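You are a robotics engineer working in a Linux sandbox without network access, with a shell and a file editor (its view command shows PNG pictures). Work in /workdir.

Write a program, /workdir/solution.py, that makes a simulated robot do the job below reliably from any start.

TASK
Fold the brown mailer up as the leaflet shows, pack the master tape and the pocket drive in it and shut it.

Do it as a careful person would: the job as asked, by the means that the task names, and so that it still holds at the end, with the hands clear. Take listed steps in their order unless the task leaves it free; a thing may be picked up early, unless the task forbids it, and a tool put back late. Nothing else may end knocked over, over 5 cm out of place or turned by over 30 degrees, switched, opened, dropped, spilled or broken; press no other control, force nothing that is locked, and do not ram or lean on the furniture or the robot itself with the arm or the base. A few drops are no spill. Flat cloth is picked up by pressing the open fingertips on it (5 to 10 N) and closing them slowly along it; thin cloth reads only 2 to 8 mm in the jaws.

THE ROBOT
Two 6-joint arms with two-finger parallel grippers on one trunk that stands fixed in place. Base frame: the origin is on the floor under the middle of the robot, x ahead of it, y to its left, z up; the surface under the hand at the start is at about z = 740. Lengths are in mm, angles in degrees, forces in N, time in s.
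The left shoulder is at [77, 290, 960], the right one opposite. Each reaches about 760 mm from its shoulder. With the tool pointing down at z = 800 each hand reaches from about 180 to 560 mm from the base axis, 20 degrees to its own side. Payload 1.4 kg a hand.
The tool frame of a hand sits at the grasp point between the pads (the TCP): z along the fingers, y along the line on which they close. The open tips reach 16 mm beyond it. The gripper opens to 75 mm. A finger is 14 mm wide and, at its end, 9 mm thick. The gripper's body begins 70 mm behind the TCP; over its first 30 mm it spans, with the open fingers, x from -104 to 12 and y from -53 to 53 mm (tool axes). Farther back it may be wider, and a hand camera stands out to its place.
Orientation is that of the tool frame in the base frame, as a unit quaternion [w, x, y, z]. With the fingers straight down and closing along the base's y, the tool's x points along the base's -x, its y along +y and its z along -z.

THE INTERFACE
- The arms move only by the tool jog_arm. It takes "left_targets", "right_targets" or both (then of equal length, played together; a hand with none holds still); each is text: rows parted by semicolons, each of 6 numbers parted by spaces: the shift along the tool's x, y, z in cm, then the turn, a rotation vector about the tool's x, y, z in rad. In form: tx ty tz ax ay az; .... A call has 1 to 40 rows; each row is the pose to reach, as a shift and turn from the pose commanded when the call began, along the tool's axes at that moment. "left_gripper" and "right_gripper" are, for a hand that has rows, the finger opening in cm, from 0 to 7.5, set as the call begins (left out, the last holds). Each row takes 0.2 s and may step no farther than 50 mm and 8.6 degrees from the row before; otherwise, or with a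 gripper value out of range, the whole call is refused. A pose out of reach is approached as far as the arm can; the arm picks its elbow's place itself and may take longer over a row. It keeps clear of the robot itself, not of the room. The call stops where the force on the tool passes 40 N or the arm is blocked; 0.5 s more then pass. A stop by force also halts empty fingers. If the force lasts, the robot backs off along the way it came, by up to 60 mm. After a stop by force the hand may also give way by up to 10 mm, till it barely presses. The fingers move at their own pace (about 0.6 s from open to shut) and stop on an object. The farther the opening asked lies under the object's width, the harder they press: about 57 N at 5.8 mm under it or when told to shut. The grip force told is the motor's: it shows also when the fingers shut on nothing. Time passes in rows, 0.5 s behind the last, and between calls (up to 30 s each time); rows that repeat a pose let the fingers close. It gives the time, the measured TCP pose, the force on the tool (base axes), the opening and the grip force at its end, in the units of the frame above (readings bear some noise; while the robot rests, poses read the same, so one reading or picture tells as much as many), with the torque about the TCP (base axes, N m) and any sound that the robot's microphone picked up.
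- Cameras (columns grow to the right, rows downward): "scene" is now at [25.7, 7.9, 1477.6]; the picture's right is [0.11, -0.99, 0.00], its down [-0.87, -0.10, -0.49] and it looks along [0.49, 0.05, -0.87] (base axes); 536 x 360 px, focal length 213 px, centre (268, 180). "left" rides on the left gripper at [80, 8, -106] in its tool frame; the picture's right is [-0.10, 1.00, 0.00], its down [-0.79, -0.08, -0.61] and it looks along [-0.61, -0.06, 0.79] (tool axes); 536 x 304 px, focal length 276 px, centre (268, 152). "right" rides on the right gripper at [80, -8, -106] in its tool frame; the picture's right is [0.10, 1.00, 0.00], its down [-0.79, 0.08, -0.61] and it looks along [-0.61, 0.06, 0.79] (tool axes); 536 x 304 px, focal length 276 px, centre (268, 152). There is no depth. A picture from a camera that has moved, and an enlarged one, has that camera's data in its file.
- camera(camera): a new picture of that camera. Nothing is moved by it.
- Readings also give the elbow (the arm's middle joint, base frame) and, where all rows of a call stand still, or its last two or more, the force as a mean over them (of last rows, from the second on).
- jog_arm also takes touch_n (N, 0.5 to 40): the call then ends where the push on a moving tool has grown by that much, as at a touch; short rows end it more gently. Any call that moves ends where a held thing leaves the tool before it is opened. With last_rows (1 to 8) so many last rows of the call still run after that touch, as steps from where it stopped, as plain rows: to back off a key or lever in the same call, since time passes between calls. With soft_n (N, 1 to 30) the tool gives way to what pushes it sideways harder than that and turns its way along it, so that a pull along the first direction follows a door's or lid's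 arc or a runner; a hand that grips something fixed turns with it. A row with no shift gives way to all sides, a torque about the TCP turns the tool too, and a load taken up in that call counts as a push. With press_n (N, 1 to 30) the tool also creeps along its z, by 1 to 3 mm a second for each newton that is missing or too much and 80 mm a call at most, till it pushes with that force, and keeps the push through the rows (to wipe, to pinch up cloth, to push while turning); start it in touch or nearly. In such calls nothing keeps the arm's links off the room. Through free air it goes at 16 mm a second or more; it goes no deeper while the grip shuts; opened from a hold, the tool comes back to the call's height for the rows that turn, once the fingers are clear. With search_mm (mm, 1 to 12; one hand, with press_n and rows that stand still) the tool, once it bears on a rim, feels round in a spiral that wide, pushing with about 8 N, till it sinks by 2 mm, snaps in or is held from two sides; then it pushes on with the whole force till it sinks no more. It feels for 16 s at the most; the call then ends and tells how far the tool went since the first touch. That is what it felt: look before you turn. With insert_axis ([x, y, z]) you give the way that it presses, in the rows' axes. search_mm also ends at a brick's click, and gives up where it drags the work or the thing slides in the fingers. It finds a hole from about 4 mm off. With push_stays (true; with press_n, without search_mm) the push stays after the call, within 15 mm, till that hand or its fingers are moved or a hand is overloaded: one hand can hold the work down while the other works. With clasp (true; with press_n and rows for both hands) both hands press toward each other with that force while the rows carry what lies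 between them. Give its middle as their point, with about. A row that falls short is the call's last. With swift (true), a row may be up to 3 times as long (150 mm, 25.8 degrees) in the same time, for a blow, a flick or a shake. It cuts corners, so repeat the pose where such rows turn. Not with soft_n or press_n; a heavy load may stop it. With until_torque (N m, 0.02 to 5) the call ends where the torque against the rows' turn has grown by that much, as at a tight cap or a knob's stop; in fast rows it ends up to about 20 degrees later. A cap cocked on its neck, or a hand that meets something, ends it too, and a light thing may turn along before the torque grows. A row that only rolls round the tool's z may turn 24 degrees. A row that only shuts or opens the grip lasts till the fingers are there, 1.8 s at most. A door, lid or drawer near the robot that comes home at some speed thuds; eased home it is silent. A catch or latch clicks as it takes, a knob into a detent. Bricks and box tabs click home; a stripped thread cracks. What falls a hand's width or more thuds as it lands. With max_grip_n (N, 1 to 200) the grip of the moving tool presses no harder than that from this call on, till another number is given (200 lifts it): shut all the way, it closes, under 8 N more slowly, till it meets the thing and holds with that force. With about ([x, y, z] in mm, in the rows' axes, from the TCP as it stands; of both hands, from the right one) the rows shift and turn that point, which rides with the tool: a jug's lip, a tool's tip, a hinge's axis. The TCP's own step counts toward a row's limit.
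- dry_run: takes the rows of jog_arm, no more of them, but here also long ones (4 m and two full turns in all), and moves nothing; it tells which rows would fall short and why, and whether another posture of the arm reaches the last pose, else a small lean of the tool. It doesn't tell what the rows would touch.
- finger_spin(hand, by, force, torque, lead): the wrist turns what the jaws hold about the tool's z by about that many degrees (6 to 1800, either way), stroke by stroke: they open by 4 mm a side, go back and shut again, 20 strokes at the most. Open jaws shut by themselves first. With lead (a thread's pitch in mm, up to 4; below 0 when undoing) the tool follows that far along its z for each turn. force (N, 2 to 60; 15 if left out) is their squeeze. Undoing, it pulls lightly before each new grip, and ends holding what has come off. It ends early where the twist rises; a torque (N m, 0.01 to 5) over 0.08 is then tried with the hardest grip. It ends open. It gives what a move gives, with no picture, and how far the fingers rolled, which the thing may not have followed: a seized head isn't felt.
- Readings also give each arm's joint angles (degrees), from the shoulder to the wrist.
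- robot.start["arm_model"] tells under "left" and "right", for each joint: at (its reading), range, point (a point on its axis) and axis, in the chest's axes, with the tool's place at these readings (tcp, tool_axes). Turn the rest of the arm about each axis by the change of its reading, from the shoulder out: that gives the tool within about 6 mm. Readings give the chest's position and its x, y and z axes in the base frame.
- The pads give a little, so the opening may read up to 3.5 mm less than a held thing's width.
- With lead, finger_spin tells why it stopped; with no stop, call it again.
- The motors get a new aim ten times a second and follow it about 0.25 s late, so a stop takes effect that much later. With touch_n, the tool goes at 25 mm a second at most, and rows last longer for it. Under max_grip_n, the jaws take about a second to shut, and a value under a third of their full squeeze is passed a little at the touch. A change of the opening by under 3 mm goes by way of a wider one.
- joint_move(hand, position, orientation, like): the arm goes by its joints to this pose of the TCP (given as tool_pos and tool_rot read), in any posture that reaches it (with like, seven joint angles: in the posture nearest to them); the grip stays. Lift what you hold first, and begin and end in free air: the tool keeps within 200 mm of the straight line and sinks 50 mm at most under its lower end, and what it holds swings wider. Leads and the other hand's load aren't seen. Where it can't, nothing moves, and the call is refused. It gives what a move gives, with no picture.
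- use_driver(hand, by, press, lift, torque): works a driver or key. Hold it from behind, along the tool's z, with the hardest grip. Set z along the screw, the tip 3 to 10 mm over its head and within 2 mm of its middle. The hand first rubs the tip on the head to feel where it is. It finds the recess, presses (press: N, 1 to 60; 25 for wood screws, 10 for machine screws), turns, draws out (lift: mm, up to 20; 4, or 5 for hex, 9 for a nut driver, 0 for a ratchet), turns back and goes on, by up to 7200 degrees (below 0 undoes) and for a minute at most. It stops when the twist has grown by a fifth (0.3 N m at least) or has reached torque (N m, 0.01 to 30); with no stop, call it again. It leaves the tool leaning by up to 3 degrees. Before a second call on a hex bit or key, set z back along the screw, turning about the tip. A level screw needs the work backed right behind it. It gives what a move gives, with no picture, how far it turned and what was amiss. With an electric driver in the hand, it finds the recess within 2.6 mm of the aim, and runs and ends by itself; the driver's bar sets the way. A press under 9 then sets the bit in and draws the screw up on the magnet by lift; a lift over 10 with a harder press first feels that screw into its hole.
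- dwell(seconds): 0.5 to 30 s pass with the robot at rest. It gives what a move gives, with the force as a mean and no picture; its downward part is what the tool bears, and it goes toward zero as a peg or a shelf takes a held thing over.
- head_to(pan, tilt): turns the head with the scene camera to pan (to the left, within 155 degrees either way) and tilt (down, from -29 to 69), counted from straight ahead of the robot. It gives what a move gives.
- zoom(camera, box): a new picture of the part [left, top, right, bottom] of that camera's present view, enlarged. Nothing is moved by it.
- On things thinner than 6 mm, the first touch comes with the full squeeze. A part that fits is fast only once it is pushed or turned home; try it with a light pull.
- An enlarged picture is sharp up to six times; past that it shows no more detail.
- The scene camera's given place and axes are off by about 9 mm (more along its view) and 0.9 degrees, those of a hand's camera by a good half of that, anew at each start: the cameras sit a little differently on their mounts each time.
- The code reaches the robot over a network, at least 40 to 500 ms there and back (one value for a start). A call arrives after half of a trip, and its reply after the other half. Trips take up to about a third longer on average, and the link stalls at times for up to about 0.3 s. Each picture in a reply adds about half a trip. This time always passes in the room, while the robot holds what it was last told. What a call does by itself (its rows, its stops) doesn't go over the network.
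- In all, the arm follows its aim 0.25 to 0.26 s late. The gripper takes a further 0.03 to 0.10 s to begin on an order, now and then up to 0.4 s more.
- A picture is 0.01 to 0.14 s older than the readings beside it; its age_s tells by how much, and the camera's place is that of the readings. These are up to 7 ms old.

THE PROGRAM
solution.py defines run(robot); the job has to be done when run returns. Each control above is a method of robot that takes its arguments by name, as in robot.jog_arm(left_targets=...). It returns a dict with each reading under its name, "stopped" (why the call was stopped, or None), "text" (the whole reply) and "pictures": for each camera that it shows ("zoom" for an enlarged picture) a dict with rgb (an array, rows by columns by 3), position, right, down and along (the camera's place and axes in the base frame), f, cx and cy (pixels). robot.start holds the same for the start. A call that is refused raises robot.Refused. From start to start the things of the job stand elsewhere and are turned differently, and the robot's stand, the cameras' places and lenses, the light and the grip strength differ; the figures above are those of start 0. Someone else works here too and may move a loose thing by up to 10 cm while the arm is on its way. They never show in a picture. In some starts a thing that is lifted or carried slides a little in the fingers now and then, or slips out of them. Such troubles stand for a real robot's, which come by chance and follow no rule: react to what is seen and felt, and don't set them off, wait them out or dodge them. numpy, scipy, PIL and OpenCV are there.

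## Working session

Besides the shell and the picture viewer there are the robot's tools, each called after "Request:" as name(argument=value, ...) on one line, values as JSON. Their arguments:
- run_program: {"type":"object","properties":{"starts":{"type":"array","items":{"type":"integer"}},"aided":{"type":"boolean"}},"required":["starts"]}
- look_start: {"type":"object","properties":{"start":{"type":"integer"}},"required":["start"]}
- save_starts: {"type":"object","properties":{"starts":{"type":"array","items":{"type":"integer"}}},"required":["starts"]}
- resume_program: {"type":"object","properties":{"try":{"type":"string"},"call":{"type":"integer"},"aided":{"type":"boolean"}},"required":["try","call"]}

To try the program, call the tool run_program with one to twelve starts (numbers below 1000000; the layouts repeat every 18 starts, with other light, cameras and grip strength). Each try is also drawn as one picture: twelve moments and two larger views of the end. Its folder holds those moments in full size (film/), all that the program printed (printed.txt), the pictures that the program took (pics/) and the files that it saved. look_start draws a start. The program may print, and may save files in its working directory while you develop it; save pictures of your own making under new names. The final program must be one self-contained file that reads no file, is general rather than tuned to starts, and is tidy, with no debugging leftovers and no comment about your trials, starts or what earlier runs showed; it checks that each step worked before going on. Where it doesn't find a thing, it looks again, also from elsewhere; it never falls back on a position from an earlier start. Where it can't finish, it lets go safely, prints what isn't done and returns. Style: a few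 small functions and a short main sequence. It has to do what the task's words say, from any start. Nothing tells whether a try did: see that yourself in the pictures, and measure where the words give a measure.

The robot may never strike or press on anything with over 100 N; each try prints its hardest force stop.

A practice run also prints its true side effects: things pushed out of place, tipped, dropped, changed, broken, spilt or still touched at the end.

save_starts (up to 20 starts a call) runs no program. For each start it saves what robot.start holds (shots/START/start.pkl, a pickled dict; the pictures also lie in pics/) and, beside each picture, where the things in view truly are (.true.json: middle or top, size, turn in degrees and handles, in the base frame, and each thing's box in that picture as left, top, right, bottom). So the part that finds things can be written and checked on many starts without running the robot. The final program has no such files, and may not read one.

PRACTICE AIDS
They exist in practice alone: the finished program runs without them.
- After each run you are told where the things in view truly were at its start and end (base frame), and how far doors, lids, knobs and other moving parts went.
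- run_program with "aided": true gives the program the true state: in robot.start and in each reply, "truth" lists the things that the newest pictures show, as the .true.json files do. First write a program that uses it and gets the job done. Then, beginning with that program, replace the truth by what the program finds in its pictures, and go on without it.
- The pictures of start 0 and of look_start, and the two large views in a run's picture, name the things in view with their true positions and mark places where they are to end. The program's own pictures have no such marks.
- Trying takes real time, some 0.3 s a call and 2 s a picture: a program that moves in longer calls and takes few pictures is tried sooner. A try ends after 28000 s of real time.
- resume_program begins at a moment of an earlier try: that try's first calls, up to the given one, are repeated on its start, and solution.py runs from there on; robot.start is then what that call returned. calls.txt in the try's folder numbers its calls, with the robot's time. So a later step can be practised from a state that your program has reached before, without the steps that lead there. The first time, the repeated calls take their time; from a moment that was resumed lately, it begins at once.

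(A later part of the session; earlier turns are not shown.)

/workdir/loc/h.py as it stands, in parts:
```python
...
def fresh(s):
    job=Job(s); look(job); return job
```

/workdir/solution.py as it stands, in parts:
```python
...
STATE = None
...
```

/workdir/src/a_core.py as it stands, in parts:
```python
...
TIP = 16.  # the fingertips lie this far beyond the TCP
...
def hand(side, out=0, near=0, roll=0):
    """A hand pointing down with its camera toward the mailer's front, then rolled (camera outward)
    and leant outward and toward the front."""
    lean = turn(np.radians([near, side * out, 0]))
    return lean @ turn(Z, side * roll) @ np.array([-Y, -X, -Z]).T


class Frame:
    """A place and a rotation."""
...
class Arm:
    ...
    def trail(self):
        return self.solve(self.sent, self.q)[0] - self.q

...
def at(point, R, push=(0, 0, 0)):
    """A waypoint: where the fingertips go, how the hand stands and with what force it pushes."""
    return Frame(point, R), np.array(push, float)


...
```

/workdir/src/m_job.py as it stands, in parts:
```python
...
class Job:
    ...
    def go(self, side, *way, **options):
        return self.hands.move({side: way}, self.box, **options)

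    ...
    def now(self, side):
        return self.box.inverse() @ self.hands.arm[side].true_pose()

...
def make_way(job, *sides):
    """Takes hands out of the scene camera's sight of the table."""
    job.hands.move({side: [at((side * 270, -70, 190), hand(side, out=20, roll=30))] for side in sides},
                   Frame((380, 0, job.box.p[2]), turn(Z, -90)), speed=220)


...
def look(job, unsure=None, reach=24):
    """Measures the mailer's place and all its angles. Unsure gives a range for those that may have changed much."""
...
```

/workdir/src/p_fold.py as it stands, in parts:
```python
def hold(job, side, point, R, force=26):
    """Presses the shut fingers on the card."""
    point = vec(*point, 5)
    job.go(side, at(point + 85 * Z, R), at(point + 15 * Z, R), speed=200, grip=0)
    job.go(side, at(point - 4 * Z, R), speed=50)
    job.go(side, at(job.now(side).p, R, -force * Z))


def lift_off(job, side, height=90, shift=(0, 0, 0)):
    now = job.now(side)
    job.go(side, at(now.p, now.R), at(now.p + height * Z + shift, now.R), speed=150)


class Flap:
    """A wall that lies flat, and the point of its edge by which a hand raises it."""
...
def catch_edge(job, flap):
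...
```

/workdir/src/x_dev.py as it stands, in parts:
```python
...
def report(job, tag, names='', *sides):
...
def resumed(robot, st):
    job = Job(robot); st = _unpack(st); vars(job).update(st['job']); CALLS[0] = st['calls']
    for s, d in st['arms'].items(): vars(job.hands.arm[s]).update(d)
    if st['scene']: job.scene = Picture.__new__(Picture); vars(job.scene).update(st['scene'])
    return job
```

```bash
cd /workdir && cat src/o_place.py src/p_fold.py src/x_dev.py dev/mk.sh dev/m3.py dev/m4.py loc/h.py loc/t2.py; ls runs
```

```text
SLIDING = .42  # friction of card on the table
SLIP = 1.27  # dragging fingers go this much farther than the card
MIDDLE = vec(0, 45, 0)  # the flat blank lies within 230 mm of this point


def placed(job, point, where, yaw):
    """The mailer's frame with this point of it at this place."""
    R = turn(Z, yaw)
    return Frame(vec(*where, job.box.p[2]) - R @ point, R)


def drag(job, goal, spots, stance, force=6):
    """Presses fingertips on the card at the spots (by side) and slides it to the goal."""
    start, twist = job.box, wrap(goal.yaw - job.box.yaw)
    R = {side: turn(Z, -90 - start.yaw - twist / 2) @ stance[side] for side in spots}
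    job.both({side: [at(spots[side] + 75 * Z, R[side]), at(spots[side] + 18 * Z, R[side])] for side in spots}, speed=200, grip=0)
    job.both({side: [at(spots[side] + 2 * Z, R[side])] for side in spots}, speed=50)
    tips = {side: job.now(side).p for side in spots}
    pivot = np.mean(list(tips.values()), axis=0)
    poses = [placed(job, pivot * (1, 1, 0), (start(pivot) + share * (goal(pivot) - start(pivot)))[:2], start.yaw + share * twist)
             for share in np.linspace(0, SLIP, 9)]
    ways = {}
    for side in spots:
        path = np.array([pose(tips[side]) for pose in poses])
        heading = np.gradient(path, axis=0)
        heading /= np.linalg.norm(heading, axis=1)[:, None] + .3
        ways[side] = [at(path[0], start.R @ R[side], -force * Z)]
        ways[side] += [at(p, start.R @ turn(Z, twist * i / 8) @ R[side], force * (SLIDING * h - Z)) for i, (p, h) in enumerate(zip(path, heading))]
    job.hands.move(ways, speed=80)
    job.box = goal
    job.both({side: [at(job.now(side).p, R[side]), at(job.now(side).p + 75 * Z, R[side])] for side in spots}, speed=150)


def place_blank(job, where, yaw):
    for _ in range(8):
        twist = wrap(yaw - job.box.yaw)
        if abs(twist) < 6 and np.linalg.norm(job.box(MIDDLE)[:2] - where) < 12:
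            return
        twist = np.clip(twist, -45, 45)
        across = turn(Z, -job.box.yaw - twist / 2) @ -Y
        drag(job, placed(job, MIDDLE, where, job.box.yaw + twist), {side: MIDDLE + side * 62 * across for side in NAME},
             {side: hand(side, out=32, roll=70) for side in NAME})
        report(job, 'dragged')
        make_way(job, *NAME)
        look(job, reach=48)


def hold(job, side, point, R, force=26):
    """Presses the shut fingers on the card."""
    point = vec(*point, 5)
    job.go(side, at(point + 85 * Z, R), at(point + 15 * Z, R), speed=200, grip=0)
    job.go(side, at(point - 4 * Z, R), speed=50)
    job.go(side, at(job.now(side).p, R, -force * Z))


def lift_off(job, side, height=90, shift=(0, 0, 0)):
    now = job.now(side)
    job.go(side, at(now.p, now.R), at(now.p + height * Z + shift, now.R), speed=150)


class Flap:
    """A wall that lies flat, and the point of its edge by which a hand raises it."""

    def __init__(self, name, side, R, pivot, edge, lift, squeeze):
        self.name, self.side, self.R, self.lift, self.squeeze = name, side, R, lift, squeeze
        self.pivot = vec(*pivot, 1.5)
        self.radius = np.linalg.norm(vec(*edge, 1.5) - self.pivot)
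        self.out = (vec(*edge, 1.5) - self.pivot) / self.radius

    def along(self, angle):
        return self.out * cos(angle) + Z * sin(angle)

    def normal(self, angle):
        return Z * cos(angle) - self.out * sin(angle)

    def edge(self, angle):
        return self.pivot + self.radius * self.along(angle)

    def behind(self, angle, overlap):
        """Where the fingertips are when they lie against the flap, so far below its edge."""
        return self.edge(angle) - overlap * self.along(max(angle, 90)) + 10 * self.out


def catch_edge(job, flap):
    side, R, out = flap.side, flap.R, flap.out
    beside = flap.edge(0) + 15 * out + 3 * Z
    job.go(side, at(beside + 60 * Z, R), at(beside + 10 * Z, R), speed=200, grip=0)
    job.go(side, at(beside - 7 * Z, R), speed=40)
    report(job, 'down', ini(flap.name), side)
    for reach in (6, 0):
        job.go(side, at(job.now(side).p - reach * out, R, -flap.squeeze * out - 2.5 * Z), speed=30)
    report(job, 'touch', ini(flap.name), side)
    return job.now(side).p - flap.edge(0)


# ---- development helpers (truth based)
import pickle
np.set_printoptions(precision=1, suppress=True, linewidth=200)
TRUTH, MARGIN, MARKS, CALLS = {}, {}, {}, [0]
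def SIM(r): return type(r).__name__ == 'Sim'
def say(*a): print(*a)
def ini(n): return ''.join(w[0] for w in n.split())
_note = Hands.note
def _dev_note(self, reply):
    CALLS[0] += 1
    for t in TRUTH.values(): t['old'] = 1
    for t in reply.get('truth') or []:
        TRUTH[t['name'].replace('brown mailer ', '')] = dict(t)
    self.last = reply if 'time_s' in reply else getattr(self, 'last', {})
    if reply.get('stopped'): print('STOPPED', reply['stopped'])
    for line in reply['text'].split('\n'):
        if 'sound' in line or 'click' in line or 'thud' in line: print('  HEARD', line[:150])
    return _note(self, reply)
Hands.note = _dev_note
def _dev_check(self, arm, q, miss):
    m = np.degrees(np.minimum(q - arm.limits[0], arm.limits[1] - q))
    if miss > 1 or m.min() < 3: MARGIN[arm.name] = (round(miss), np.degrees(q).round().tolist())
Hands.check = _dev_check
def tru(k):
    for n, t in TRUTH.items():
        if ini(n) == k and 'now' in t: return '%.0f%s' % (t['now'], '?' if 'old' in t else '')
    return '-'
def report(job, tag, names='', *sides):
    m = TRUTH.get('brown mailer'); r = job.robot
    s = '%-9s #%d t=%.0f ' % (tag, CALLS[0], job.hands.last.get('time_s', 0))
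    if m: s += 'box %s %.0f/%s%s ' % (np.round(m['centre']).astype(int), m['yaw'], m['tilt'], '?' if 'old' in m else '')
    s += ' '.join('%s=%s' % (k, tru(k)) for k in names.split())
    for side in sides:
        a = job.hands.arm[side]; s += ' %s %s F %s op %.1f' % (a.name[0].upper(), job.now(side).p, job.box.R.T @ a.force(), a.opening)
    if MARGIN: s += ' LIMIT %s' % MARGIN; MARGIN.clear()
    if SIM(r):
        if r.hits: s += ' HITS ' + ', '.join('%s|%s %.0f' % (*k, v) for k, v in r.hits.items()); r.hits = {}
        if getattr(r, 'showc', 0): s += ' C ' + ', '.join('%s|%s %.1f' % (*k, v) for k, v in r.contacts().items())
        if getattr(r, 'auto', 0): r.snap(tag)
    if not (SIM(r) and getattr(r, 'quiet', 0)): print(s)
def looked(job, picture=None):
    m = TRUTH.get('brown mailer')
    s = 'look      #%d fit %.2f box %s %.1f' % (CALLS[0], job.fit, job.box.p, job.box.yaw)
    if m: s += ' err %s %.1f tilt %s' % (job.box.p[:2] - m['centre'][:2], wrap(job.box.yaw - m['yaw']), m['tilt'])
    if not (SIM(job.robot) and getattr(job.robot, 'quiet', 0)): print(s, ' '.join('%s=%.0f(%s)' % (ini(n), a, tru(ini(n))) for n, a in job.angle.items() if abs(a) > 4))
    if picture is not None:
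        frames = picture.seen(job.panels()); im = np.uint8(picture.rgb[..., ::-1] * (.8 + .2 * picture.free[..., None]))
        for u, v in Edges(picture, frames).pixels(frames): im[int(round(v)) % 360, int(round(u)) % 536] = (0, 255, 0)
        cv2.imwrite('look%03d.png' % CALLS[0], im)
        pickle.dump((picture.rgb.astype(np.uint8), picture.free.astype(np.uint8), picture.camera.p, picture.camera.R, picture.f, picture.centre, job.box.p, job.box.R, job.angle, {k: dict(v) for k, v in TRUTH.items()}), open('look%03d.pkl' % CALLS[0], 'wb'))
_hinit = Hands.__init__
def _dev_init(self, robot):
    robot.start.setdefault('arm_model', MODEL)
    robot.start.setdefault('chest position', [0, 0, 960]); robot.start.setdefault('chest axes', np.eye(3))
    _hinit(self, robot)
Hands.__init__ = _dev_init
def shot(job, point=(0, 0, 30), rad=150):
    if not SIM(job.robot): job.scene_picture(job.box(vec(*point) + CUBE * (rad, rad, 0)))
def hshot(job, side):
    if not SIM(job.robot): job.hand_picture(side)
def _pack(v): return ('F', v.p.tolist(), v.R.tolist()) if isinstance(v, Frame) else ('A', v.tolist()) if isinstance(v, np.ndarray) else ('D', {k: _pack(x) for k, x in v.items()}) if isinstance(v, dict) else ('V', float(v) if isinstance(v, np.floating) else v)
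def _unpack(v): return Frame(*v[1:]) if v[0] == 'F' else np.array(v[1]) if v[0] == 'A' else {k: _unpack(x) for k, x in v[1].items()} if v[0] == 'D' else v[1]
def state(job):
    return _pack(dict(calls=CALLS[0], job={k: v for k, v in vars(job).items() if k not in ('robot', 'hands', 'scene', 'views')},
                      scene=job.scene and dict(camera=job.scene.camera, f=job.scene.f, centre=job.scene.centre),
                      arms={s: {k: getattr(a, k) for k in ('sent', 'aim', 'push', 'offset', 'shift', 'mount')} for s, a in job.hands.arm.items()}))
def mark(job, name):
    if SIM(job.robot): pickle.dump((job.robot.save(), state(job)), open(f'/workdir/loc/{name}.pkl', 'wb')); return
    MARKS[name] = state(job); pickle.dump(MARKS, open('marks.pkl', 'wb')); print('MARK', name, CALLS[0])
def resumed(robot, st):
    job = Job(robot); st = _unpack(st); vars(job).update(st['job']); CALLS[0] = st['calls']
    for s, d in st['arms'].items(): vars(job.hands.arm[s]).update(d)
    if st['scene']: job.scene = Picture.__new__(Picture); vars(job.scene).update(st['scene'])
    return job
#!/bin/bash
# usage: dev/mk.sh main.py [RUN MARK]  (development build with truth helpers; STATE = the mark of that run)
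cd /workdir; (cat src/a_core.py src/b_model.py src/c_see.py dev/model.py src/m_job.py src/x_dev.py src/o_*.py src/p_*.py
if [ -n "$2" ]; then python3 -c "
import pickle,glob,sys
f=sorted(glob.glob('runs/$2*/marks.pkl'))[-1]; s=pickle.load(open(f,'rb'))['$3']; print('STATE =',repr(s)); print('resume',f,s[1]['calls'][1],file=sys.stderr)"; else echo "STATE = None"; fi
cat "$1") > solution.py
def run(robot):
    job = Job(robot)
    job.hands.note(robot.head_to(pan=0, tilt=62))
    make_way(job, 1, -1)
    look_for_blank(job)
    print(learn_errors(job))
    look(job); mark(job, 'cal')
    for s, R, d in ((1, hand(1, out=0), -X), (-1, hand(-1, out=32, roll=70), Y), (1, hand(1, out=32, roll=20), X)):
        p = vec(0, 20, 3)
        job.go(s, at(p + 60 * Z, R), at(p + 15 * Z, R), grip=0, speed=200)
        job.go(s, at(p - 4 * Z, R), speed=40); report(job, 'touch', '', s)
        p = job.now(s).p
        for k in range(6):
            job.go(s, at(p + d * 7 * k, R, -10 * Z + d * min(k, 2) * 2), speed=40); report(job, 'drag', '', s)
        job.go(s, at(job.now(s).p, R), at(job.now(s).p + 80 * Z, R))
        make_way(job, s)
        look(job, reach=48)
    mark(job, 'end')
def run(robot):
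    job = resumed(robot, STATE) if STATE else fresh(robot)
    place_blank(job, (390, 40), -45)
    hold(job, -1, (0, 22), hand(-1, near=-35, roll=90)); report(job, 'hold', '', -1)
    mark(job, 'held')
    flap = Flap('front wall', 1, hand(1, near=0, roll=-90), (26, -51.5), (26, -112.3), 4.2, 10)
    offset = catch_edge(job, flap); hshot(job, 1)
    for a in (3, 8, 15, 25, 35, 45, 55, 65):
        job.go(1, at(flap.edge(a) + offset, flap.R, flap.lift * min(1, a / 6) * flap.normal(a) - flap.squeeze * flap.along(a)), speed=50)
        report(job, 'lift%d' % a, 'fw', 1, -1)
        if a in (8, 25, 45): hshot(job, 1)
import sys,time,glob,pickle; sys.path.insert(0,'/workdir/loc')
import sim as SM
from sim import Sim
def _rd(s,stopped=None,_o=Sim.read):
    r=_o(s,stopped); r['chest position']=[0,0,960]; r['chest axes']=[[1,0,0],[0,1,0],[0,0,1]]; return r
Sim.read=_rd
MODEL=SM.MODEL; STATE=None
for f in ['a_core','b_model','c_see','m_job','x_dev']+[p[13:-3] for p in sorted(glob.glob('/workdir/src/[op]_*.py'))]: exec(compile(open(f'/workdir/src/{f}.py').read(),f,'exec'))
FLEX=0.
def look(job,unsure=None,reach=24):
    job.hands.note(job.robot.dwell(.3)); m=TRUTH['brown mailer']; job.box=Frame([*m['centre'][:2],740],turn(Z,m['yaw'])); job.angle={n:TRUTH[n]['now'] for n in job.angle}; job.fit=1; looked(job)
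def resume(s,name):
    st,A=pickle.load(open(f'/workdir/loc/{name}.pkl','rb')); s.restore(st); return resumed(s,A)
def fresh(s):
    job=Job(s); look(job); return job
exec(open('/workdir/loc/h.py').read())
s=Sim(box=(378,2,-79.7),items=((430,-350,0),(540,-350,0)),mu_t=.42); s.auto=1; s.views=[(70,25,(0,-30,60),450)]
exec(open(sys.argv[1]).read()); run(s); s.sheet()
002_start7
003_start7
004_start7
005_start7
006_start7
007_start7
008_start7
009_start7
010_start7
011_start7
012_start7
013_start7
014_start0
014_start1
014_start2
014_start3
014_start4
014_start5
015_start7
016_start7
017_start7
018_start7
019_start12
020_start12
021_start11
021_start12
021_start17
022_start12
022_start17
022_start3
023_start12
```

```bash
cd /workdir && cat loc/sim.py
```

```text
"""My own rough MuJoCo stand-in for the robot and the mailer (design aid only)."""
import numpy as np, mujoco, cv2, os, sys
from scipy.spatial import ConvexHull
_d=os.path.dirname(os.path.abspath(__file__))
exec(open(_d+'/../dev/kin.py').read()); exec(open(_d+'/../dev/model.py').read())
def S(v,k=1e-3): return ' '.join('%.6g'%(x*k) for x in np.ravel(v))
def mir(P,sx=1,sy=1): return [(x*sx,y*sy) for x,y in P]
def rect(x0,x1,y0,y1): return [(x0,y0),(x1,y0),(x1,y1),(x0,y1)]
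EAR=[(80,55),(123,55),(127,59),(127,94),(102,109),(80,110.4)]
WING=[(72,115),(79,116),(90,120.5),(99,126.5),(107,134),(116,145),(124,157),(124,187.5),(72,205.5)]
TUCK=[(67.5,212.3),(67.5,251),(65.5,259),(60,265),(52,267)]
PAN={'floor':(None,(0,0),None,0,[rect(-74,74,-51.5,51.5)]+[mir(r,s) for s in(1,-1) for r in(rect(74,83.3,11,51.5),rect(74,83.3,-51.5,-11),rect(78.8,83.3,-11,11))]),
 'front wall':('floor',(0,-51.5),(-1,0,0),160,[rect(-80,80,-102,-51.5),[(-80,-102),(-6,-102),(-11,-112.3),(-80,-112.3)],[(80,-102),(6,-102),(11,-112.3),(80,-112.3)]]),
 'back wall':('floor',(0,51.5),(1,0,0),160,[rect(-80,80,51.5,112.3)]),
 'lid':('back wall',(0,112.3),(1,0,0),144,[rect(-72,72,112.3,212.3)]),
 'tuck flap':('lid',(0,212.3),(1,0,0),135,[TUCK+mir(TUCK,-1)])}
for n,s in(('right',1),('left',-1)):
    ax=(0,-s,0)
    PAN[n+' front ear']=('front wall',(80*s,0),ax,55,[mir(EAR,s,-1)])
    PAN[n+' back ear']=('back wall',(80*s,0),ax,55,[mir(EAR,s)])
    PAN[n+' lid wing']=('lid',(72*s,0),ax,90,[mir(WING,s)])
    PAN[n+' outer wall']=('floor',(83.3*s,0),ax,103,[mir([(83.3,-51.5),(89,-53),(144.3,-53),(144.3,53),(89,53),(83.3,51.5)],s)])
    PAN[n+' wall top']=(n+' outer wall',(144.3*s,0),ax,98,[mir(rect(144.3,151.1,-49,49),s)])
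    PAN[n+' inner wall']=(n+' wall top',(151.1*s,0),ax,98,[mir([(151.1,-49),(209.5,-45.5),(209.5,45.5),(151.1,49)],s)])
def boxv(x0,x1,y0,y1,z0,z1): return np.array([(x,y,z) for x in(x0,x1) for y in(y0,y1) for z in(z0,z1)],float)
def cylv(a,b,r,n=10):
    a=np.array(a,float);b=np.array(b,float);d=(b-a)/np.linalg.norm(b-a);u=np.cross(d,[.3,.5,.8]);u/=np.linalg.norm(u);v=np.cross(d,u)
    return np.array([e+r*(np.cos(t)*u+np.sin(t)*v) for e in(a,b) for t in np.arange(n)*2*np.pi/n])
def finger(s,tt=8.):
    lay=lambda z,x0,x1,t,y0=0,c=0:[(x0,s*y0,z),(x1,s*y0,z),(x0+c,s*t,z),(x1-c*.3,s*t,z)]
    return [np.array(lay(16,-7,7,tt)+lay(-4,-24,7,9.5,0,4)),np.array(lay(-4,-24,6.5,9.5,.3,4)+lay(-42,-66,8,18,2,6)+lay(-62,-70,9,22,3,6)),np.array(lay(-42,-66,-40,18,2)+lay(-54,-100,-40,18,3)+lay(-70,-100,9,22,3))]
def handv(side):
    return [boxv(-104,12,-45,45,-100,-70),cylv((-44,0,-100),(-44,0,-195),30),boxv(70,100,8*side-13,8*side+13,-130,-102),boxv(0,75,8*side-5,8*side+5,-125,-115)]
class Refused(Exception): pass
class Sim:
    Refused=Refused
    def __init__(s,box=(340,0,-90),seed=0,err=0.,mu_t=.5,mu_c=.4,mu_f=1.,items=((330,-300,0),(440,-300,0)),tt=8.,tab=1.5,kscale=1.):
        s.rng=rng=np.random.default_rng(seed); s.kin={h:Kin(MODEL[h]) for h in('left','right')}; s.meshes={}; s.tabF=tab
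        def G(name,V,cls,rgb,extra=''):
            s.meshes[name]=np.array(V,float); return f'<geom name="{name}" type="mesh" mesh="{name}" class="{cls}" rgba="{S(rgb,1)} 1" {extra}/>'
        def panel(n):
            par,piv,ax,L,polys=PAN[n]
            g=''.join(G(f'{n}#{i}',[(x,y,z) for x,y in P for z in(-1.5,1.5)],'card',(.85,.65,.4)) for i,P in enumerate(polys))
            j='<freejoint name="floor"/>' if par is None else f'<joint name="{n}" pos="{S([*piv,0])}" axis="{S(ax,1)}" range="-3.0 3.05" armature="2e-5" damping="{.006*L/160}" frictionloss="{.002*L/160}" stiffness="1"/>'
            pos=f'pos="{S([box[0],box[1],741.55])}" euler="0 0 {np.radians(box[2])}"' if par is None else ''
            return f'<body name="{n}" {pos}>{j}{g}'+''.join(panel(c) for c in PAN if PAN[c][0]==n)+'</body>'
        arms='';act='';eq=''
        for h,k in s.kin.items():
            side=1 if h=='left' else -1; T=lambda V:np.array(V)@k.R0.T+k.tcp; x=''
            for i,(m,c) in enumerate(zip((.3,1.4,1.,.47,.4,.5),(k.pt[1],(k.pt[1]+k.pt[2])/2,(k.pt[2]+k.pt[3])/2,k.pt[3],k.pt[5],T([-44,0,-90])))):
                x+=f'<body name="{h}{i}" gravcomp="1"><inertial pos="{S(c)}" mass="{m}" diaginertia="{S([m*.002]*3,1)}"/><joint name="{h}{i}" pos="{S(k.pt[i])}" axis="{S(k.ax[i],1)}" ref="{k.at[i]}" range="{S(k.rng[i]+[-.03,.03],1)}" armature="{.032 if i<3 else .002}" frictionloss="{.6 if i<3 else .08}" damping="{5 if i<3 else 1}" solimpfriction=".999 .999 .001"/>'
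                act+=f'<position name="{h}{i}" joint="{h}{i}" kp="{KP[i]}"/>'
                if i==2: x+=G(f'{h} forearm',cylv(k.pt[2],k.pt[3],32),h,(.9,.9,.9))
                if i==3: x+=G(f'{h} j4',cylv(k.pt[3]-k.ax[3]*35,k.pt[3]+k.ax[3]*35,32),h,(.3,.3,.3))+G(f'{h} j5',cylv(k.pt[4],k.pt[4]-k.ax[4]*55*np.sign(k.ax[4]@(k.pt[5]-k.pt[4])),30),h,(.3,.3,.3))
            x+=''.join(G(f'{h} '+nm,T(V),h,(.35,.35,.4)) for nm,V in zip(('body','motor','camera','stalk'),handv(side)))
            for f in(1,-1):
                x+=f'<body name="{h} f{f}" gravcomp="1"><inertial pos="{S(k.tcp)}" mass=".05" diaginertia="1e-4 1e-4 1e-4"/><joint name="{h} f{f}" type="slide" axis="{S(k.R0[:,1]*f,1)}" range="0 .0375" armature="1" damping="100" solreflimit=".004 1" solimplimit=".99 .999 .001"/>'+''.join(G(f'{h} finger{f}#{i}',T(V),h,(.3,.4,.6) if h=='left' else (.6,.35,.35),f'priority="1" friction="{mu_f} .003 .0001"') for i,V in enumerate(finger(f,tt)))+'</body>'
            act+=f'<position name="{h} g" joint="{h} f1" kp="40000" forcerange="-114 114"/>'; eq+=f'<joint joint1="{h} f1" joint2="{h} f-1" solref=".004 1" solimp=".99 .999 .001"/>'
            arms+=x+'</body>'*6
        its=''.join(f'<body name="{n}" pos="{S([p[0],p[1],740.1+d[2]/2])}" euler="0 0 {np.radians(p[2])}"><freejoint name="{n}"/>'+G(n,boxv(*np.ravel([(-a/2,a/2) for a in d])),'item',c,f'mass="{m}"')+'</body>' for (n,d,c,m),p in zip((('master tape',(80,58,17),(.9,.3,.3),.05),('pocket drive',(88,46,16),(.2,.3,.9),.07)),items))
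        card=panel('floor')
        xml=f'''<mujoco><compiler angle="radian"/><option timestep=".002" integrator="implicitfast" cone="elliptic" impratio="10" noslip_iterations="0"><flag multiccd="enable"/></option>
<default><geom solref=".004 1" solimp=".99 .999 .0005"/><default class="card"><geom density="170" friction="{mu_c}" contype="1" conaffinity="15"/></default><default class="item"><geom friction=".4" contype="1" conaffinity="15"/></default>
<default class="left"><geom contype="2" conaffinity="13" friction=".6"/></default><default class="right"><geom contype="4" conaffinity="11" friction=".6"/></default></default>
<asset>{"".join(f'<mesh name="{n}" vertex="{S(V)}"/>' for n,V in s.meshes.items())}</asset>
<worldbody><geom name="table" type="plane" size="2 2 .1" pos="0 0 .74" friction="{mu_t}" contype="8" conaffinity="7"/>{card}{its}{arms}</worldbody><equality>{eq}</equality><actuator>{act}</actuator></mujoco>'''
        s.m=m=mujoco.MjModel.from_xml_string(xml); s.d=d=mujoco.MjData(m)
        s.H=[n for n in PAN if n!='floor']; s.hj=np.array([m.joint(n).id for n in s.H]); s.hq=m.jnt_qposadr[s.hj]; s.hv=m.jnt_dofadr[s.hj]
        s.L=np.array([PAN[n][3] for n in s.H])/160.*kscale; s.mx=np.zeros(len(s.H)); s.rest=np.zeros(len(s.H)); s.latched={'left':False,'right':False}
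        s.aq={h:np.array([m.joint(f'{h}{i}').qposadr[0] for i in range(6)]) for h in s.kin}; s.ac={h:np.array([m.actuator(f'{h}{i}').id for i in range(6)]) for h in s.kin}
        s.off={h:np.radians(rng.normal(size=6)*[.3,.3,.3,1.5,1.5,1.5])*err for h in s.kin}
        s.aim={};s.cmd={};s.grip={h:75. for h in s.kin};s.g=dict(s.grip);s.gmax={h:57. for h in s.kin}
        for h,k in s.kin.items():
            s.cmd[h]=(np.array([300,200 if h=='left' else -200,960.]),np.diag([-1,1,-1.])); q,_=k.ik(*s.cmd[h],np.radians([30,10,90,75,90,30])); s.aim[h]=q
            d.qpos[s.aq[h]]=q+s.off[h]; d.ctrl[s.ac[h]]=q+s.off[h]
            for f in(1,-1): d.joint(f'{h} f{f}').qpos=.0375
        s.faces={}; s.film=[]; s.filmdt=None; s.nextfilm=0; s.sound=[]; s.hits={}; s.views=None; s.maxF=0
        s.wait(.1); s.start=s.read(); s.start['arm_model']=MODEL
    def creases(s):
        a=s.d.qpos[s.hq]; s.mx=np.maximum(s.mx,np.abs(a))
        w=np.radians(np.minimum(np.maximum(np.degrees(s.mx),16),16.8+.32*np.degrees(s.mx)))
        s.rest=np.clip(s.rest,a-w,a+w)
        Mp=np.interp(np.degrees(s.mx),[0,30,90,140],[.25,.25,.19,.235]); k=np.minimum(1.7,Mp/np.maximum(np.minimum(s.mx,w),1e-3))
        s.m.jnt_stiffness[s.hj]=k*s.L; s.m.qpos_spring[s.hq]=s.rest
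    def tabs(s):
        d=s.d; fl=d.body('floor'); R=fl.xmat.reshape(3,3); d.qfrc_applied[:]=0
        for n,sg in(('left',-1),('right',1)):
            b=d.body(n+' inner wall'); P=b.xpos+b.xmat.reshape(3,3)@[.2115*sg,0,0]; p=R.T@(P-fl.xpos)*1000; x=p[0]*sg; F=0
            if p[2]<3 and 60<x<85:
                if x>75.5 and not s.latched[n]: s.latched[n]=True; s.sound.append('click')
                if s.latched[n]: F=np.clip((76.4-x)*3,-15,15)
                elif x>66: F=-s.tabF
            else: s.latched[n]=False
            if F:
                for bb,sn in((b,1),(fl,-1)): mujoco.mj_applyFT(s.m,d,R[:,0]*sg*F*sn,np.zeros(3),P,bb.id,d.qfrc_applied)
    def wait(s,t):
        m,d=s.m,s.d
        for _ in range(int(round(t/.008))):
            for h in s.kin:
                d.ctrl[s.ac[h]]+=(s.aim[h]+s.off[h]-d.ctrl[s.ac[h]])*.008/.13
                s.g[h]+=np.clip(s.grip[h]-s.g[h],-1,1); a=m.actuator(h+' g'); d.ctrl[a.id]=(s.g[h] if s.g[h]>.1 else -6)/2000; a.forcerange=[-2*s.gmax[h],2*s.gmax[h]]
            s.creases(); s.tabs(); mujoco.mj_step(m,d,4)
            if s.filmdt and d.time>=s.nextfilm: s.nextfilm=d.time+s.filmdt; s.snap()
        s.note_hits()
    def contacts(s,minF=.15,skip=True):
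        out={}; f=np.zeros(6)
        for i in range(s.d.ncon):
            c=s.d.contact[i]; a,b=sorted(s.m.geom(g).name for g in c.geom); mujoco.mj_contactForce(s.m,s.d,i,f)
            if skip and 'table' in(a,b) and not any(w in a+b for w in('finger','camera','body')): continue
            sh=lambda n:n if 'finger' in n else n.split('#')[0]
            out[sh(a),sh(b)]=out.get((sh(a),sh(b)),0)+f[0]
        return {k:round(v,1) for k,v in out.items() if v>minF}
    def note_hits(s):
        for (a,b),v in s.contacts(.3).items():
            if any(w in a+'|'+b for w in('camera','stalk','body','motor',' j4',' j5','forearm')) or ('finger' in a and 'finger' in b): s.hits[a,b]=max(s.hits.get((a,b),0),v)
    def opening(s,h): return float(s.d.joint(h+' f1').qpos[0]+s.d.joint(h+' f-1').qpos[0])*1000
    def true_tool(s,h): return s.kin[h].fk(s.d.qpos[s.aq[h]])
    def box(s): b=s.d.body('floor'); return b.xpos*1000,b.xmat.reshape(3,3).copy()
    def angles(s): return dict(zip(s.H,np.degrees(s.d.qpos[s.hq])))
    def truth(s):
        T=[]
        for n,b in(('brown mailer','floor'),('master tape',)*2,('pocket drive',)*2):
            b=s.d.body(b);R=b.xmat.reshape(3,3); T.append(dict(name=n,centre=(b.xpos*1000).round(1).tolist(),yaw=round(float(np.degrees(np.arctan2(R[1,0],R[0,0]))),1),tilt=round(float(np.degrees(np.arccos(min(1,R[2,2])))))))
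        return T+[dict(name='brown mailer '+n,now=round(float(a),1)) for n,a in s.angles().items()]
    def F(s,h):
        k=s.kin[h]; q=s.d.qpos[s.aq[h]]; w=np.array([1,1,1,6,6,6.])
        return -np.linalg.lstsq(jac(k,q,np.zeros(3)).T*w[:,None],KP*(s.d.ctrl[s.ac[h]]-q)*w,rcond=None)[0]
    def read(s,stopped=None):
        r=dict(time_s=s.d.time,stopped=stopped,text='sound: '+' '.join(s.sound) if s.sound else '',truth=s.truth(),pictures={}); s.sound=[]
        for h,k in s.kin.items():
            q=s.d.qpos[s.aq[h]]-s.off[h]; p,R=k.fk(q)
            r.update({h+'_tool_pos':p.tolist(),h+'_tool_rot':R2q(R),h+'_contact_force':s.F(h).round(1).tolist(),h+'_opening':round(s.opening(h),1),h+'_grasp_force':abs(float(s.d.actuator(h+' g').force[0]))/2,h+'_joint angles':np.degrees(np.insert(q,2,0)).tolist()})
        return r
    def jog_arm(s,**a):
        s.wait(.12); rows={}
        for h in s.kin:
            if h+'_targets' in a:
                v=np.array([[float(x) for x in r.split()] for r in a[h+'_targets'].split(';')]); p0,R0=s.cmd[h]
                rows[h]=[(p0+R0@r[:3]*10,R0@rv(r[3:])) for r in v]; assert len(v)<=40
                for (p,R),(p2,R2) in zip([s.cmd[h]]+rows[h],rows[h]):
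                    if np.linalg.norm(p2-p)>50.01 or np.linalg.norm(log(R.T@R2))>.1502: raise Refused('step')
                if h+'_gripper' in a: s.grip[h]=a[h+'_gripper']*10
                if 'max_grip_n' in a: s.gmax[h]=min(57,a['max_grip_n'])
        for i in range(max(map(len,rows.values()))):
            p0=dict(s.cmd)
            for t in(.5,1):
                for h,v in rows.items():
                    (pa,Ra),(pb,Rb)=p0[h],v[i]; s.cmd[h]=(pa+(pb-pa)*t,Ra@rv(log(Ra.T@Rb)*t)); s.aim[h],_=s.kin[h].ik(*s.cmd[h],s.aim[h])
                s.wait(.1)
                for h in rows:
                    f=np.linalg.norm(s.F(h)); s.maxF=max(s.maxF,f)
                    if f>45:
                        for g in rows: s.aim[g]=s.d.qpos[s.aq[g]]-s.off[g]; s.cmd[g]=s.kin[g].fk(s.aim[g])
                        s.wait(.5); return s.read('force')
        s.wait(.5); return s.read()
    def dwell(s,seconds): s.wait(min(seconds,1)); return s.read()
    def camera(s,camera): r=s.read(); r['pictures'][camera]=None; return r
    def zoom(s,camera,box): r=s.read(); r['pictures']['zoom']=None; return r
    def save(s):
        import copy
        return copy.deepcopy((s.d.qpos,s.d.qvel,s.d.ctrl,s.d.time,s.mx,s.rest,s.aim,s.cmd,s.grip,s.g,s.gmax,s.latched))
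    def restore(s,st):
        import copy
        qp,qv,ct,s.d.time,s.mx,s.rest,s.aim,s.cmd,s.grip,s.g,s.gmax,s.latched=copy.deepcopy(st); s.d.qpos[:]=qp;s.d.qvel[:]=qv;s.d.ctrl[:]=ct; s.wait(.02); s.start=s.read(); s.start['arm_model']=MODEL
    def preset(s,**mx):
        """name=(max angle reached[, present angle]); names by initials"""
        for i,n in enumerate(s.H):
            v=mx.get(''.join(w[0] for w in n.split()))
            if v is None: continue
            v=np.ravel(v); s.mx[i]=np.radians(v[0]); s.rest[i]=np.radians(max(0,.68*v[0]-16.8)); s.d.qpos[s.hq[i]]=np.radians(v[1]) if len(v)>1 else s.rest[i]
        s.wait(.2); s.start=s.read(); s.start['arm_model']=MODEL
    def render(s,az,el,at=(0,0,50),span=380,W=400,Hh=300):
        """az 0: seen from the box's front"""
        o,B=s.box(); yaw=np.arctan2(B[1,0],B[0,0]); B=rot((0,0,1),yaw); a,e=np.radians([az,el])
        f=B@[-np.sin(a)*np.cos(e),np.cos(a)*np.cos(e),-np.sin(e)]; r=B@[np.cos(a),np.sin(a),0]; dn=np.cross(f,r); c=o+B@at; k=W/span
        im=np.full((Hh,W,3),(200,215,205),np.uint8); zb=np.full((Hh,W),1e9,'f'); ids=np.zeros((Hh,W),np.int32); n=0; light=np.array([-.3,.45,.85])
        for name,V in s.meshes.items():
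            if name not in s.faces:
                h=ConvexHull(V); F={}
                for sx,eq in zip(h.simplices,h.equations): F.setdefault(tuple(eq.round(2)),set()).update(sx)
                s.faces[name]=[(np.array(e[:3]),np.array(list(ix))) for e,ix in F.items()]
            g=s.m.geom(name); b=s.d.body(int(g.bodyid[0])); R=b.xmat.reshape(3,3); P=V@R.T+b.xpos*1000-c; U=np.c_[P@r*k+W/2,P@dn*k+Hh/2]; D=P@f
            for fi,(nr,ix) in enumerate(s.faces[name]):
                nw=R@nr; n+=1
                if nw@f>-.02: continue
                u=U[ix]; x0,y0=np.maximum(np.floor(u.min(0)).astype(int),0); x1,y1=np.minimum(np.ceil(u.max(0)).astype(int)+1,[W,Hh])
                if x1<=x0 or y1<=y0: continue
                mk=np.zeros((y1-y0,x1-x0),np.uint8); cv2.fillConvexPoly(mk,cv2.convexHull(((u-[x0,y0])*16).astype(np.int32)),1,8,4)
                yy,xx=np.mgrid[y0:y1,x0:x1]; z=np.clip(D[ix[0]]-((xx-u[0,0])*(nw@r)+(yy-u[0,1])*(nw@dn))/k/(nw@f),D[ix].min(),D[ix].max())
                w=(mk>0)&(z<zb[y0:y1,x0:x1]); zb[y0:y1,x0:x1][w]=z[w]; ids[y0:y1,x0:x1][w]=b.id
                col=g.rgba[2::-1]*(.62+.38*(nw@light))*255
                if name.split('#')[0] in PAN and nr[2]<-.5: col=col*[.8,.8,.9]
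                im[y0:y1,x0:x1][w]=np.clip(col,0,255)
        ed=np.zeros((Hh,W),bool); ed[1:]|=ids[1:]!=ids[:-1]; ed[:,1:]|=ids[:,1:]!=ids[:,:-1]; im[ed]=im[ed]//2
        cv2.putText(im,'%.1f'%s.d.time,(2,12),0,.4,(0,0,0)); return im
    def snap(s,tag=''):
        ims=[s.render(*v) for v in (s.views or [(25,35)])]; cv2.putText(ims[0],str(tag),(45,12),0,.45,(0,0,160)); s.film+=ims
    def sheet(s,cols=4,path=None):
        F=s.film+[s.film[0]*0]*(-len(s.film)%cols); cv2.imwrite(path or _d+'/../pics/s.png',np.vstack([np.hstack(F[i:i+cols]) for i in range(0,len(F),cols)])); s.film=[]
```

View /workdir/start0/pics/000_scene.png

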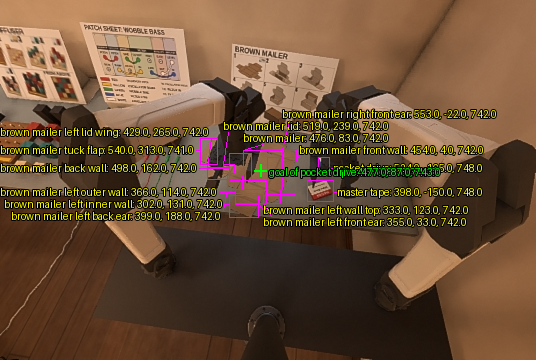

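```bash
cd /workdir && sed -i 's/abs(twist) < 6 and/abs(twist) < 9 and/' src/o_place.py && dev/mk.sh dev/m4.py 023 cal && tail -5 runs/023_start12/calls.txt
```

```text
58 104.1 s jog_arm
59 105.3 s jog_arm
60 107.6 s jog_arm
61 110.1 s jog_arm
62 110.5 s zoomresume runs/023_start12/marks.pkl 29
```

Request:
resume_program(try="023_start12", call=29, aided=true)

```text
start 12: the program ran to its end; ended at 126 s after 37 calls; force stops 0; side effects: mailer is still touched; picture: runs/024_start12/film.png
truly, at the start (base frame, mm): brown mailer middle [378.0, 2.0, 741.0], turned -80.0 degrees; master tape middle [363.0, -278.0, 748.0], turned -73.0 degrees; brown mailer inside top [382.0, 3.0, 743.0], turned -80.0 degrees; pocket drive middle [552.0, -222.0, 748.0], turned 9.0 degrees; brown mailer left outer wall middle [358.0, 114.0, 741.0], turned to -0.0 degrees (shut 90.0, open 0.0); brown mailer left front ear middle [280.0, 89.0, 741.0], turned to -0.0 degrees (shut 90.0, open 0.0); brown mailer left wall top middle [352.0, 148.0, 741.0], turned to -0.0 degrees (shut 90.0, open 0.0); brown mailer left inner wall middle [346.0, 180.0, 741.0], turned to -0.0 degrees (shut 90.0, open 0.0); brown mailer front wall middle [298.0, -12.0, 741.0], turned to 0.0 degrees (shut 90.0, open 0.0); brown mailer left back ear middle [439.0, 117.0, 741.0], turned to 0.0 degrees (shut 90.0, open 0.0); brown mailer back wall middle [459.0, 17.0, 741.0], turned to -0.0 degrees (shut 90.0, open 0.0); brown mailer right inner wall middle [410.0, -176.0, 741.0], turned to -0.0 degrees (shut 90.0, open 0.0); brown mailer right front ear middle [317.0, -113.0, 741.0], turned to -0.0 degrees (shut 90.0, open 0.0); brown mailer right wall top middle [404.0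, -143.0, 741.0], turned to -0.0 degrees (shut 90.0, open 0.0); brown mailer right outer wall middle [398.0, -110.0, 741.0], turned to -0.0 degrees (shut 90.0, open 0.0); brown mailer left lid wing middle [521.0, 124.0, 741.0], turned to 0.0 degrees (shut 90.0, open 0.0)
truly, at the end (base frame, mm): brown mailer middle [365.0, 12.0, 741.0], turned -51.0 degrees; master tape middle [363.0, -278.0, 748.0], turned -73.0 degrees; brown mailer inside top [368.0, 14.0, 743.0], turned -51.0 degrees; pocket drive middle [552.0, -222.0, 748.0], turned 9.0 degrees; brown mailer back wall middle [429.0, 63.0, 741.0], turned to 0.0 degrees (shut 90.0, open 0.0); brown mailer right back ear middle [492.0, -18.0, 742.0], turned to 0.6 degrees (shut 90.0, open 0.0); brown mailer front wall middle [301.0, -39.0, 742.0], turned to 0.1 degrees (shut 90.0, open 0.0); brown mailer left back ear middle [363.0, 142.0, 742.0], turned to 0.4 degrees (shut 90.0, open 0.0); brown mailer right outer wall middle [436.0, -77.0, 742.0], turned to 0.1 degrees (shut 90.0, open 0.0); brown mailer right front ear middle [366.0, -119.0, 742.0], turned to 0.1 degrees (shut 90.0, open 0.0); brown mailer left outer wall middle [293.0, 101.0, 742.0], turned to 0.0 degrees (shut 90.0, open 0.0); brown mailer lid middle [491.0, 113.0, 742.0], turned to 0.0 degrees (shut 90.0, open 0.0); brown mailer right wall top middle [457.0, -104.0, 742.0], turned to -0.0 degrees (shut 90.0, open 0.0); brown mailer right lid wing middle [550.0, 40.0, 742.0], turned to 0.2 degrees (shut 90.0, open 0.0); brown mailer left wall top middle [272.0, 127.0, 742.0], turned to -0.0 degrees (shut 90.0, open 0.0); brown mailer left front ear middle [238.0, 41.0, 742.0], turned to 0.0 degrees (shut 90.0, open 0.0)
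truly, parts that move: brown mailer left outer wall turns from 90 (shut) to 0 (open) degrees: -0 at the start, -0 to 0.3 on the way, 0 at the end; brown mailer left front ear turns from 90 (shut) to 0 (open) degrees: -0 at the start, -0 to -0 on the way, 0 at the end; brown mailer left wall top turns from 90 (shut) to 0 (open) degrees: -0 at the start, -0 to -0 on the way, -0 at the end; brown mailer left inner wall turns from 90 (shut) to 0 (open) degrees: -0 at the start, -0 to -0 on the way, -0 at the end; brown mailer front wall turns from 90 (shut) to 0 (open) degrees: 0 at the start, 0 to 7.6 on the way, 0.1 at the end; brown mailer left back ear turns from 90 (shut) to 0 (open) degrees: 0 at the start, 0 to 0.4 on the way, 0.4 at the end; brown mailer back wall turns from 90 (shut) to 0 (open) degrees: -0 at the start, -0 to -0 on the way, 0 at the end; brown mailer right inner wall turns from 90 (shut) to 0 (open) degrees: -0 at the start, -0 to -0 on the way, -0 at the end
dragged   #33 t=67 box [368  16 742] -60/0 
look      #35 fit 0.88 box [361.8  16.7 740.7] -59.3 err [-6.2  0.7] 0.7 tilt 0 
dragged   #39 t=80 box [366  13 742] -54/0 
look      #41 fit 0.90 box [359.7  14.5 740.7] -54.2 err [-6.3  1.5] -0.2 tilt 0 
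dragged   #45 t=94 box [364  12 742] -52/0 
look      #47 fit 0.90 box [358.7  13.  740.7] -51.8 err [-5.3  1. ] 0.2 tilt 0 
hold      #50 t=104 box [364  12 741] -52/0  L [ 1.9 22.2  1.5] F [  1.7   1.2 -24.8] op 0.0
MARK held 50
down      #52 t=110 box [364  12 741] -52/0 fw=0 R [  25.3 -125.9   -1.6] F [-0.  -0.1 -0.4] op 0.3
touch     #54 t=112 box [365  12 741] -52/0 fw=-0 R [  25.4 -119.8   -1.5] F [ 0.1  9.6 -1.7] op 0.3
lift3     #56 t=114 box [365  12 741] -52/0 fw=2 R [  26.6 -118.8    0.3] F [0.3 9.9 2.5] op 0.3 L [ 1.8 24.1  1.5] F [  1.8   0.9 -25. ] op 0.0
lift8     #57 t=115 box [365  12 741] -52/0 fw=8 R [  27.2 -117.6    6.6] F [ 0.  10.5  2.7] op 0.3 L [ 1.8 24.5  1.4] F [  1.8   0.9 -25. ] op 0.0
STOPPED stopped in row 1 (right hand): the arm was blocked (hand on something outside); the commanded pose is now the measured one
lift15    #59 t=118 box [365  12 742] -51/0 fw=0 R [  28.5 -123.6   10.8] F [0. 0. 0.] op 0.3 L [ 0.7 17.8 16.1] F [  2.    0.6 -28.4] op 0.0
lift25    #60 t=119 box [365  12 741] -51/0 fw=0 R [30.9 -0.4 67. ] F [ 0.1 -1.8  0.5] op 0.3 L [ 4.8 22.7 11.6] F [  2.    0.4 -27.6] op 0.0
lift35    #62 t=121 box [365  12 741] -51/0 fw=0 R [32.9 -1.  69. ] F [ 0.5 -2.6  1.2] op 0.3 L [ 4.8 22.7 11.6] F [  2.    0.4 -27.6] op 0.0
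lift45    #63 t=122 box [365  12 741] -51/0 fw=0 R [34.6 -1.2 74. ] F [-0.2 -1.3 -1.2] op 0.3 L [ 4.8 22.7 11.5] F [  2.    0.4 -27.6] op 0.0
lift55    #65 t=124 box [365  12 741] -51/0 fw=0 R [35.5 -4.9 72.7] F [-0.1 -0.9 -2. ] op 0.3 L [ 4.8 22.7 11.5] F [  2.    0.4 -27.6] op 0.0
lift65    #66 t=126 box [365  12 741] -51/0 fw=0 R [36.6 -9.4 68.6] F [-0.2 -1.1 -2. ] op 0.3 L [ 4.8 22.7 11.5] F [  2.    0.4 -27.6] op 0.0
```

View /workdir/runs/024_start12/film.png

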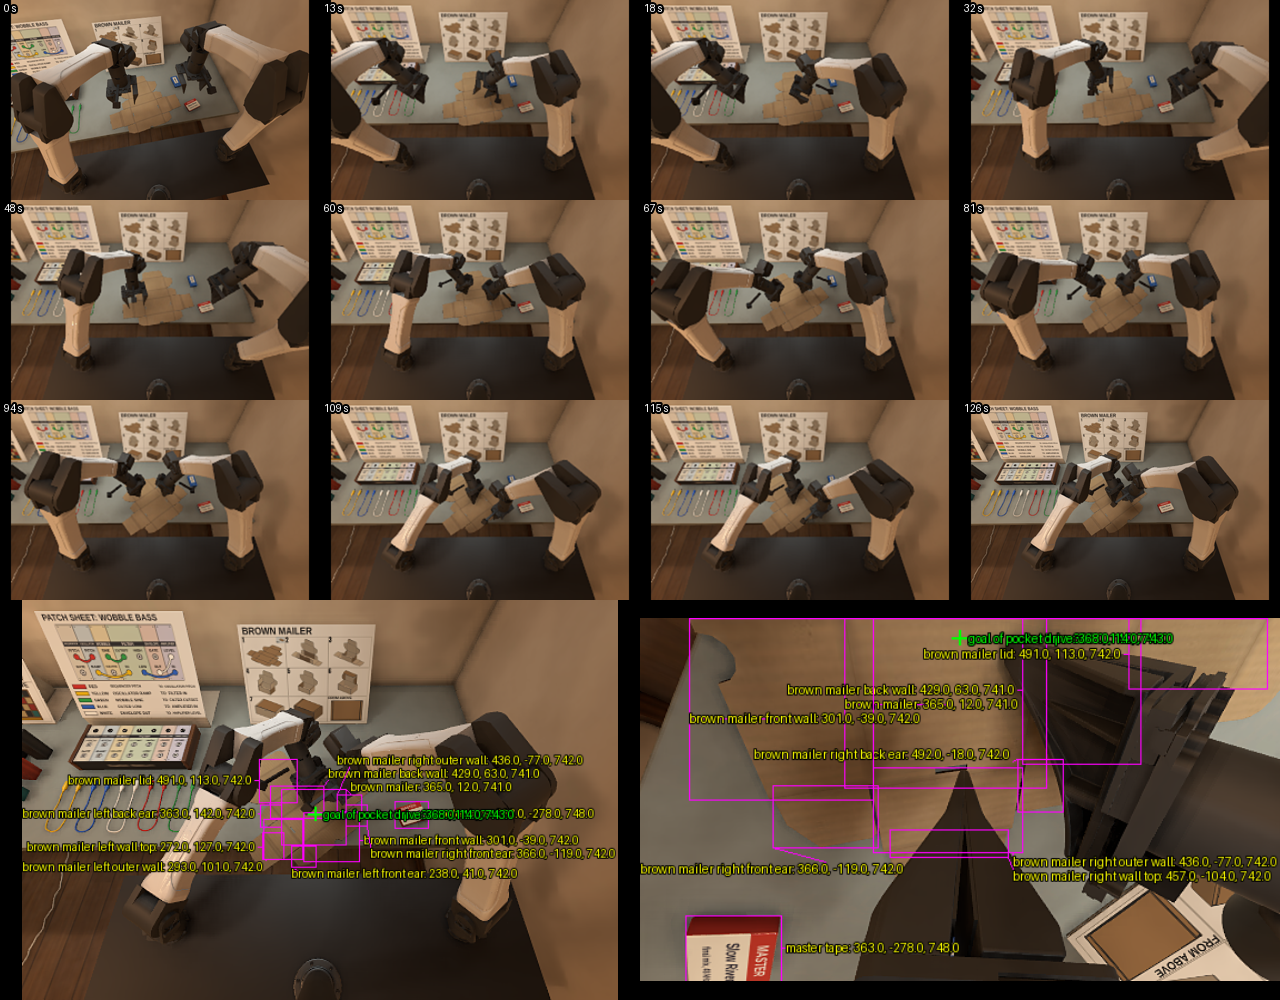

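```bash
cd /workdir && ls runs/024_start12 runs/024_start12/pics; grep -l -i blocked runs/*/printed.txt; grep -h -i -B2 blocked runs/*/printed.txt | head -40; tail -12 runs/024_start12/calls.txt
```

```text
runs/024_start12:
calls.txt
film
film.png
look035.pkl
look035.png
look041.pkl
look041.png
look047.pkl
look047.png
marks.pkl
pics
printed.txt
solution.py

runs/024_start12/pics:
038_zoom.json
038_zoom.png
046_zoom.json
046_zoom.png
054_zoom.json
054_zoom.png
062_zoom.json
062_zoom.png
072_right.json
072_right.png
076_right.json
076_right.png
079_right.json
079_right.png
083_right.json
083_right.png
runs/024_start12/printed.txt
lift3     #56 t=114 box [365  12 741] -52/0 fw=2 R [  26.6 -118.8    0.3] F [0.3 9.9 2.5] op 0.3 L [ 1.8 24.1  1.5] F [  1.8   0.9 -25. ] op 0.0
lift8     #57 t=115 box [365  12 741] -52/0 fw=8 R [  27.2 -117.6    6.6] F [ 0.  10.5  2.7] op 0.3 L [ 1.8 24.5  1.4] F [  1.8   0.9 -25. ] op 0.0
STOPPED stopped in row 1 (right hand): the arm was blocked (hand on something outside); the commanded pose is now the measured one
55 112.8 s camera
56 114.2 s jog_arm
57 115.3 s jog_arm
58 115.7 s camera
59 117.5 s jog_arm
60 119.2 s jog_arm
61 119.6 s camera
62 121.1 s jog_arm
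63 122.5 s jog_arm
64 122.8 s camera
65 124.3 s jog_arm
66 125.7 s jog_arm
```

```bash
cd /workdir && cat > dev/m5.py <<'EOF'
def gap(job, s):
    a = job.hands.arm[s]
    t = lambda f: f @ Frame(-TIP * Z)
    return 'gap %.0f mm %.1f deg dq %s Fread %s' % (*t(a.sent).gap(t(a.pose)), np.degrees(a.trail()), job.hands.last.get(a.name + '_contact_force'))
def run(robot):
    job = resumed(robot, STATE) if STATE else fresh(robot)
    print('holder', gap(job, -1))
    flap = Flap('front wall', 1, hand(1, near=0, roll=-90), (26, -51.5), (26, -112.3), 4.2, 5)
    offset = catch_edge(job, flap)
    p = job.now(1).p
    for f in range(6, 16):
        g = job.hands.arm[1].sent
        ok = job.go(1, at(p, flap.R, f * Y - 2 * Z), speed=50)
        report(job, 'sq%d' % f, 'fw', 1, -1); print('   ', gap(job, 1))
        if not ok: print(job.hands.last['text']); break
    lift_off(job, 1); lift_off(job, -1); make_way(job, -1); look(job)
    hold(job, 1, (0, 0), hand(1), 20)
    p = job.now(1).p
    for f in range(22, 50, 3):
        ok = job.go(1, at(p, hand(1), -f * Z), speed=50)
        report(job, 'dn%d' % f, '', 1); print('   ', gap(job, 1))
        if not ok: break
    lift_off(job, 1)
EOF
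dev/mk.sh dev/m5.py 024 held
```

```text
resume runs/024_start12/marks.pkl 50
```

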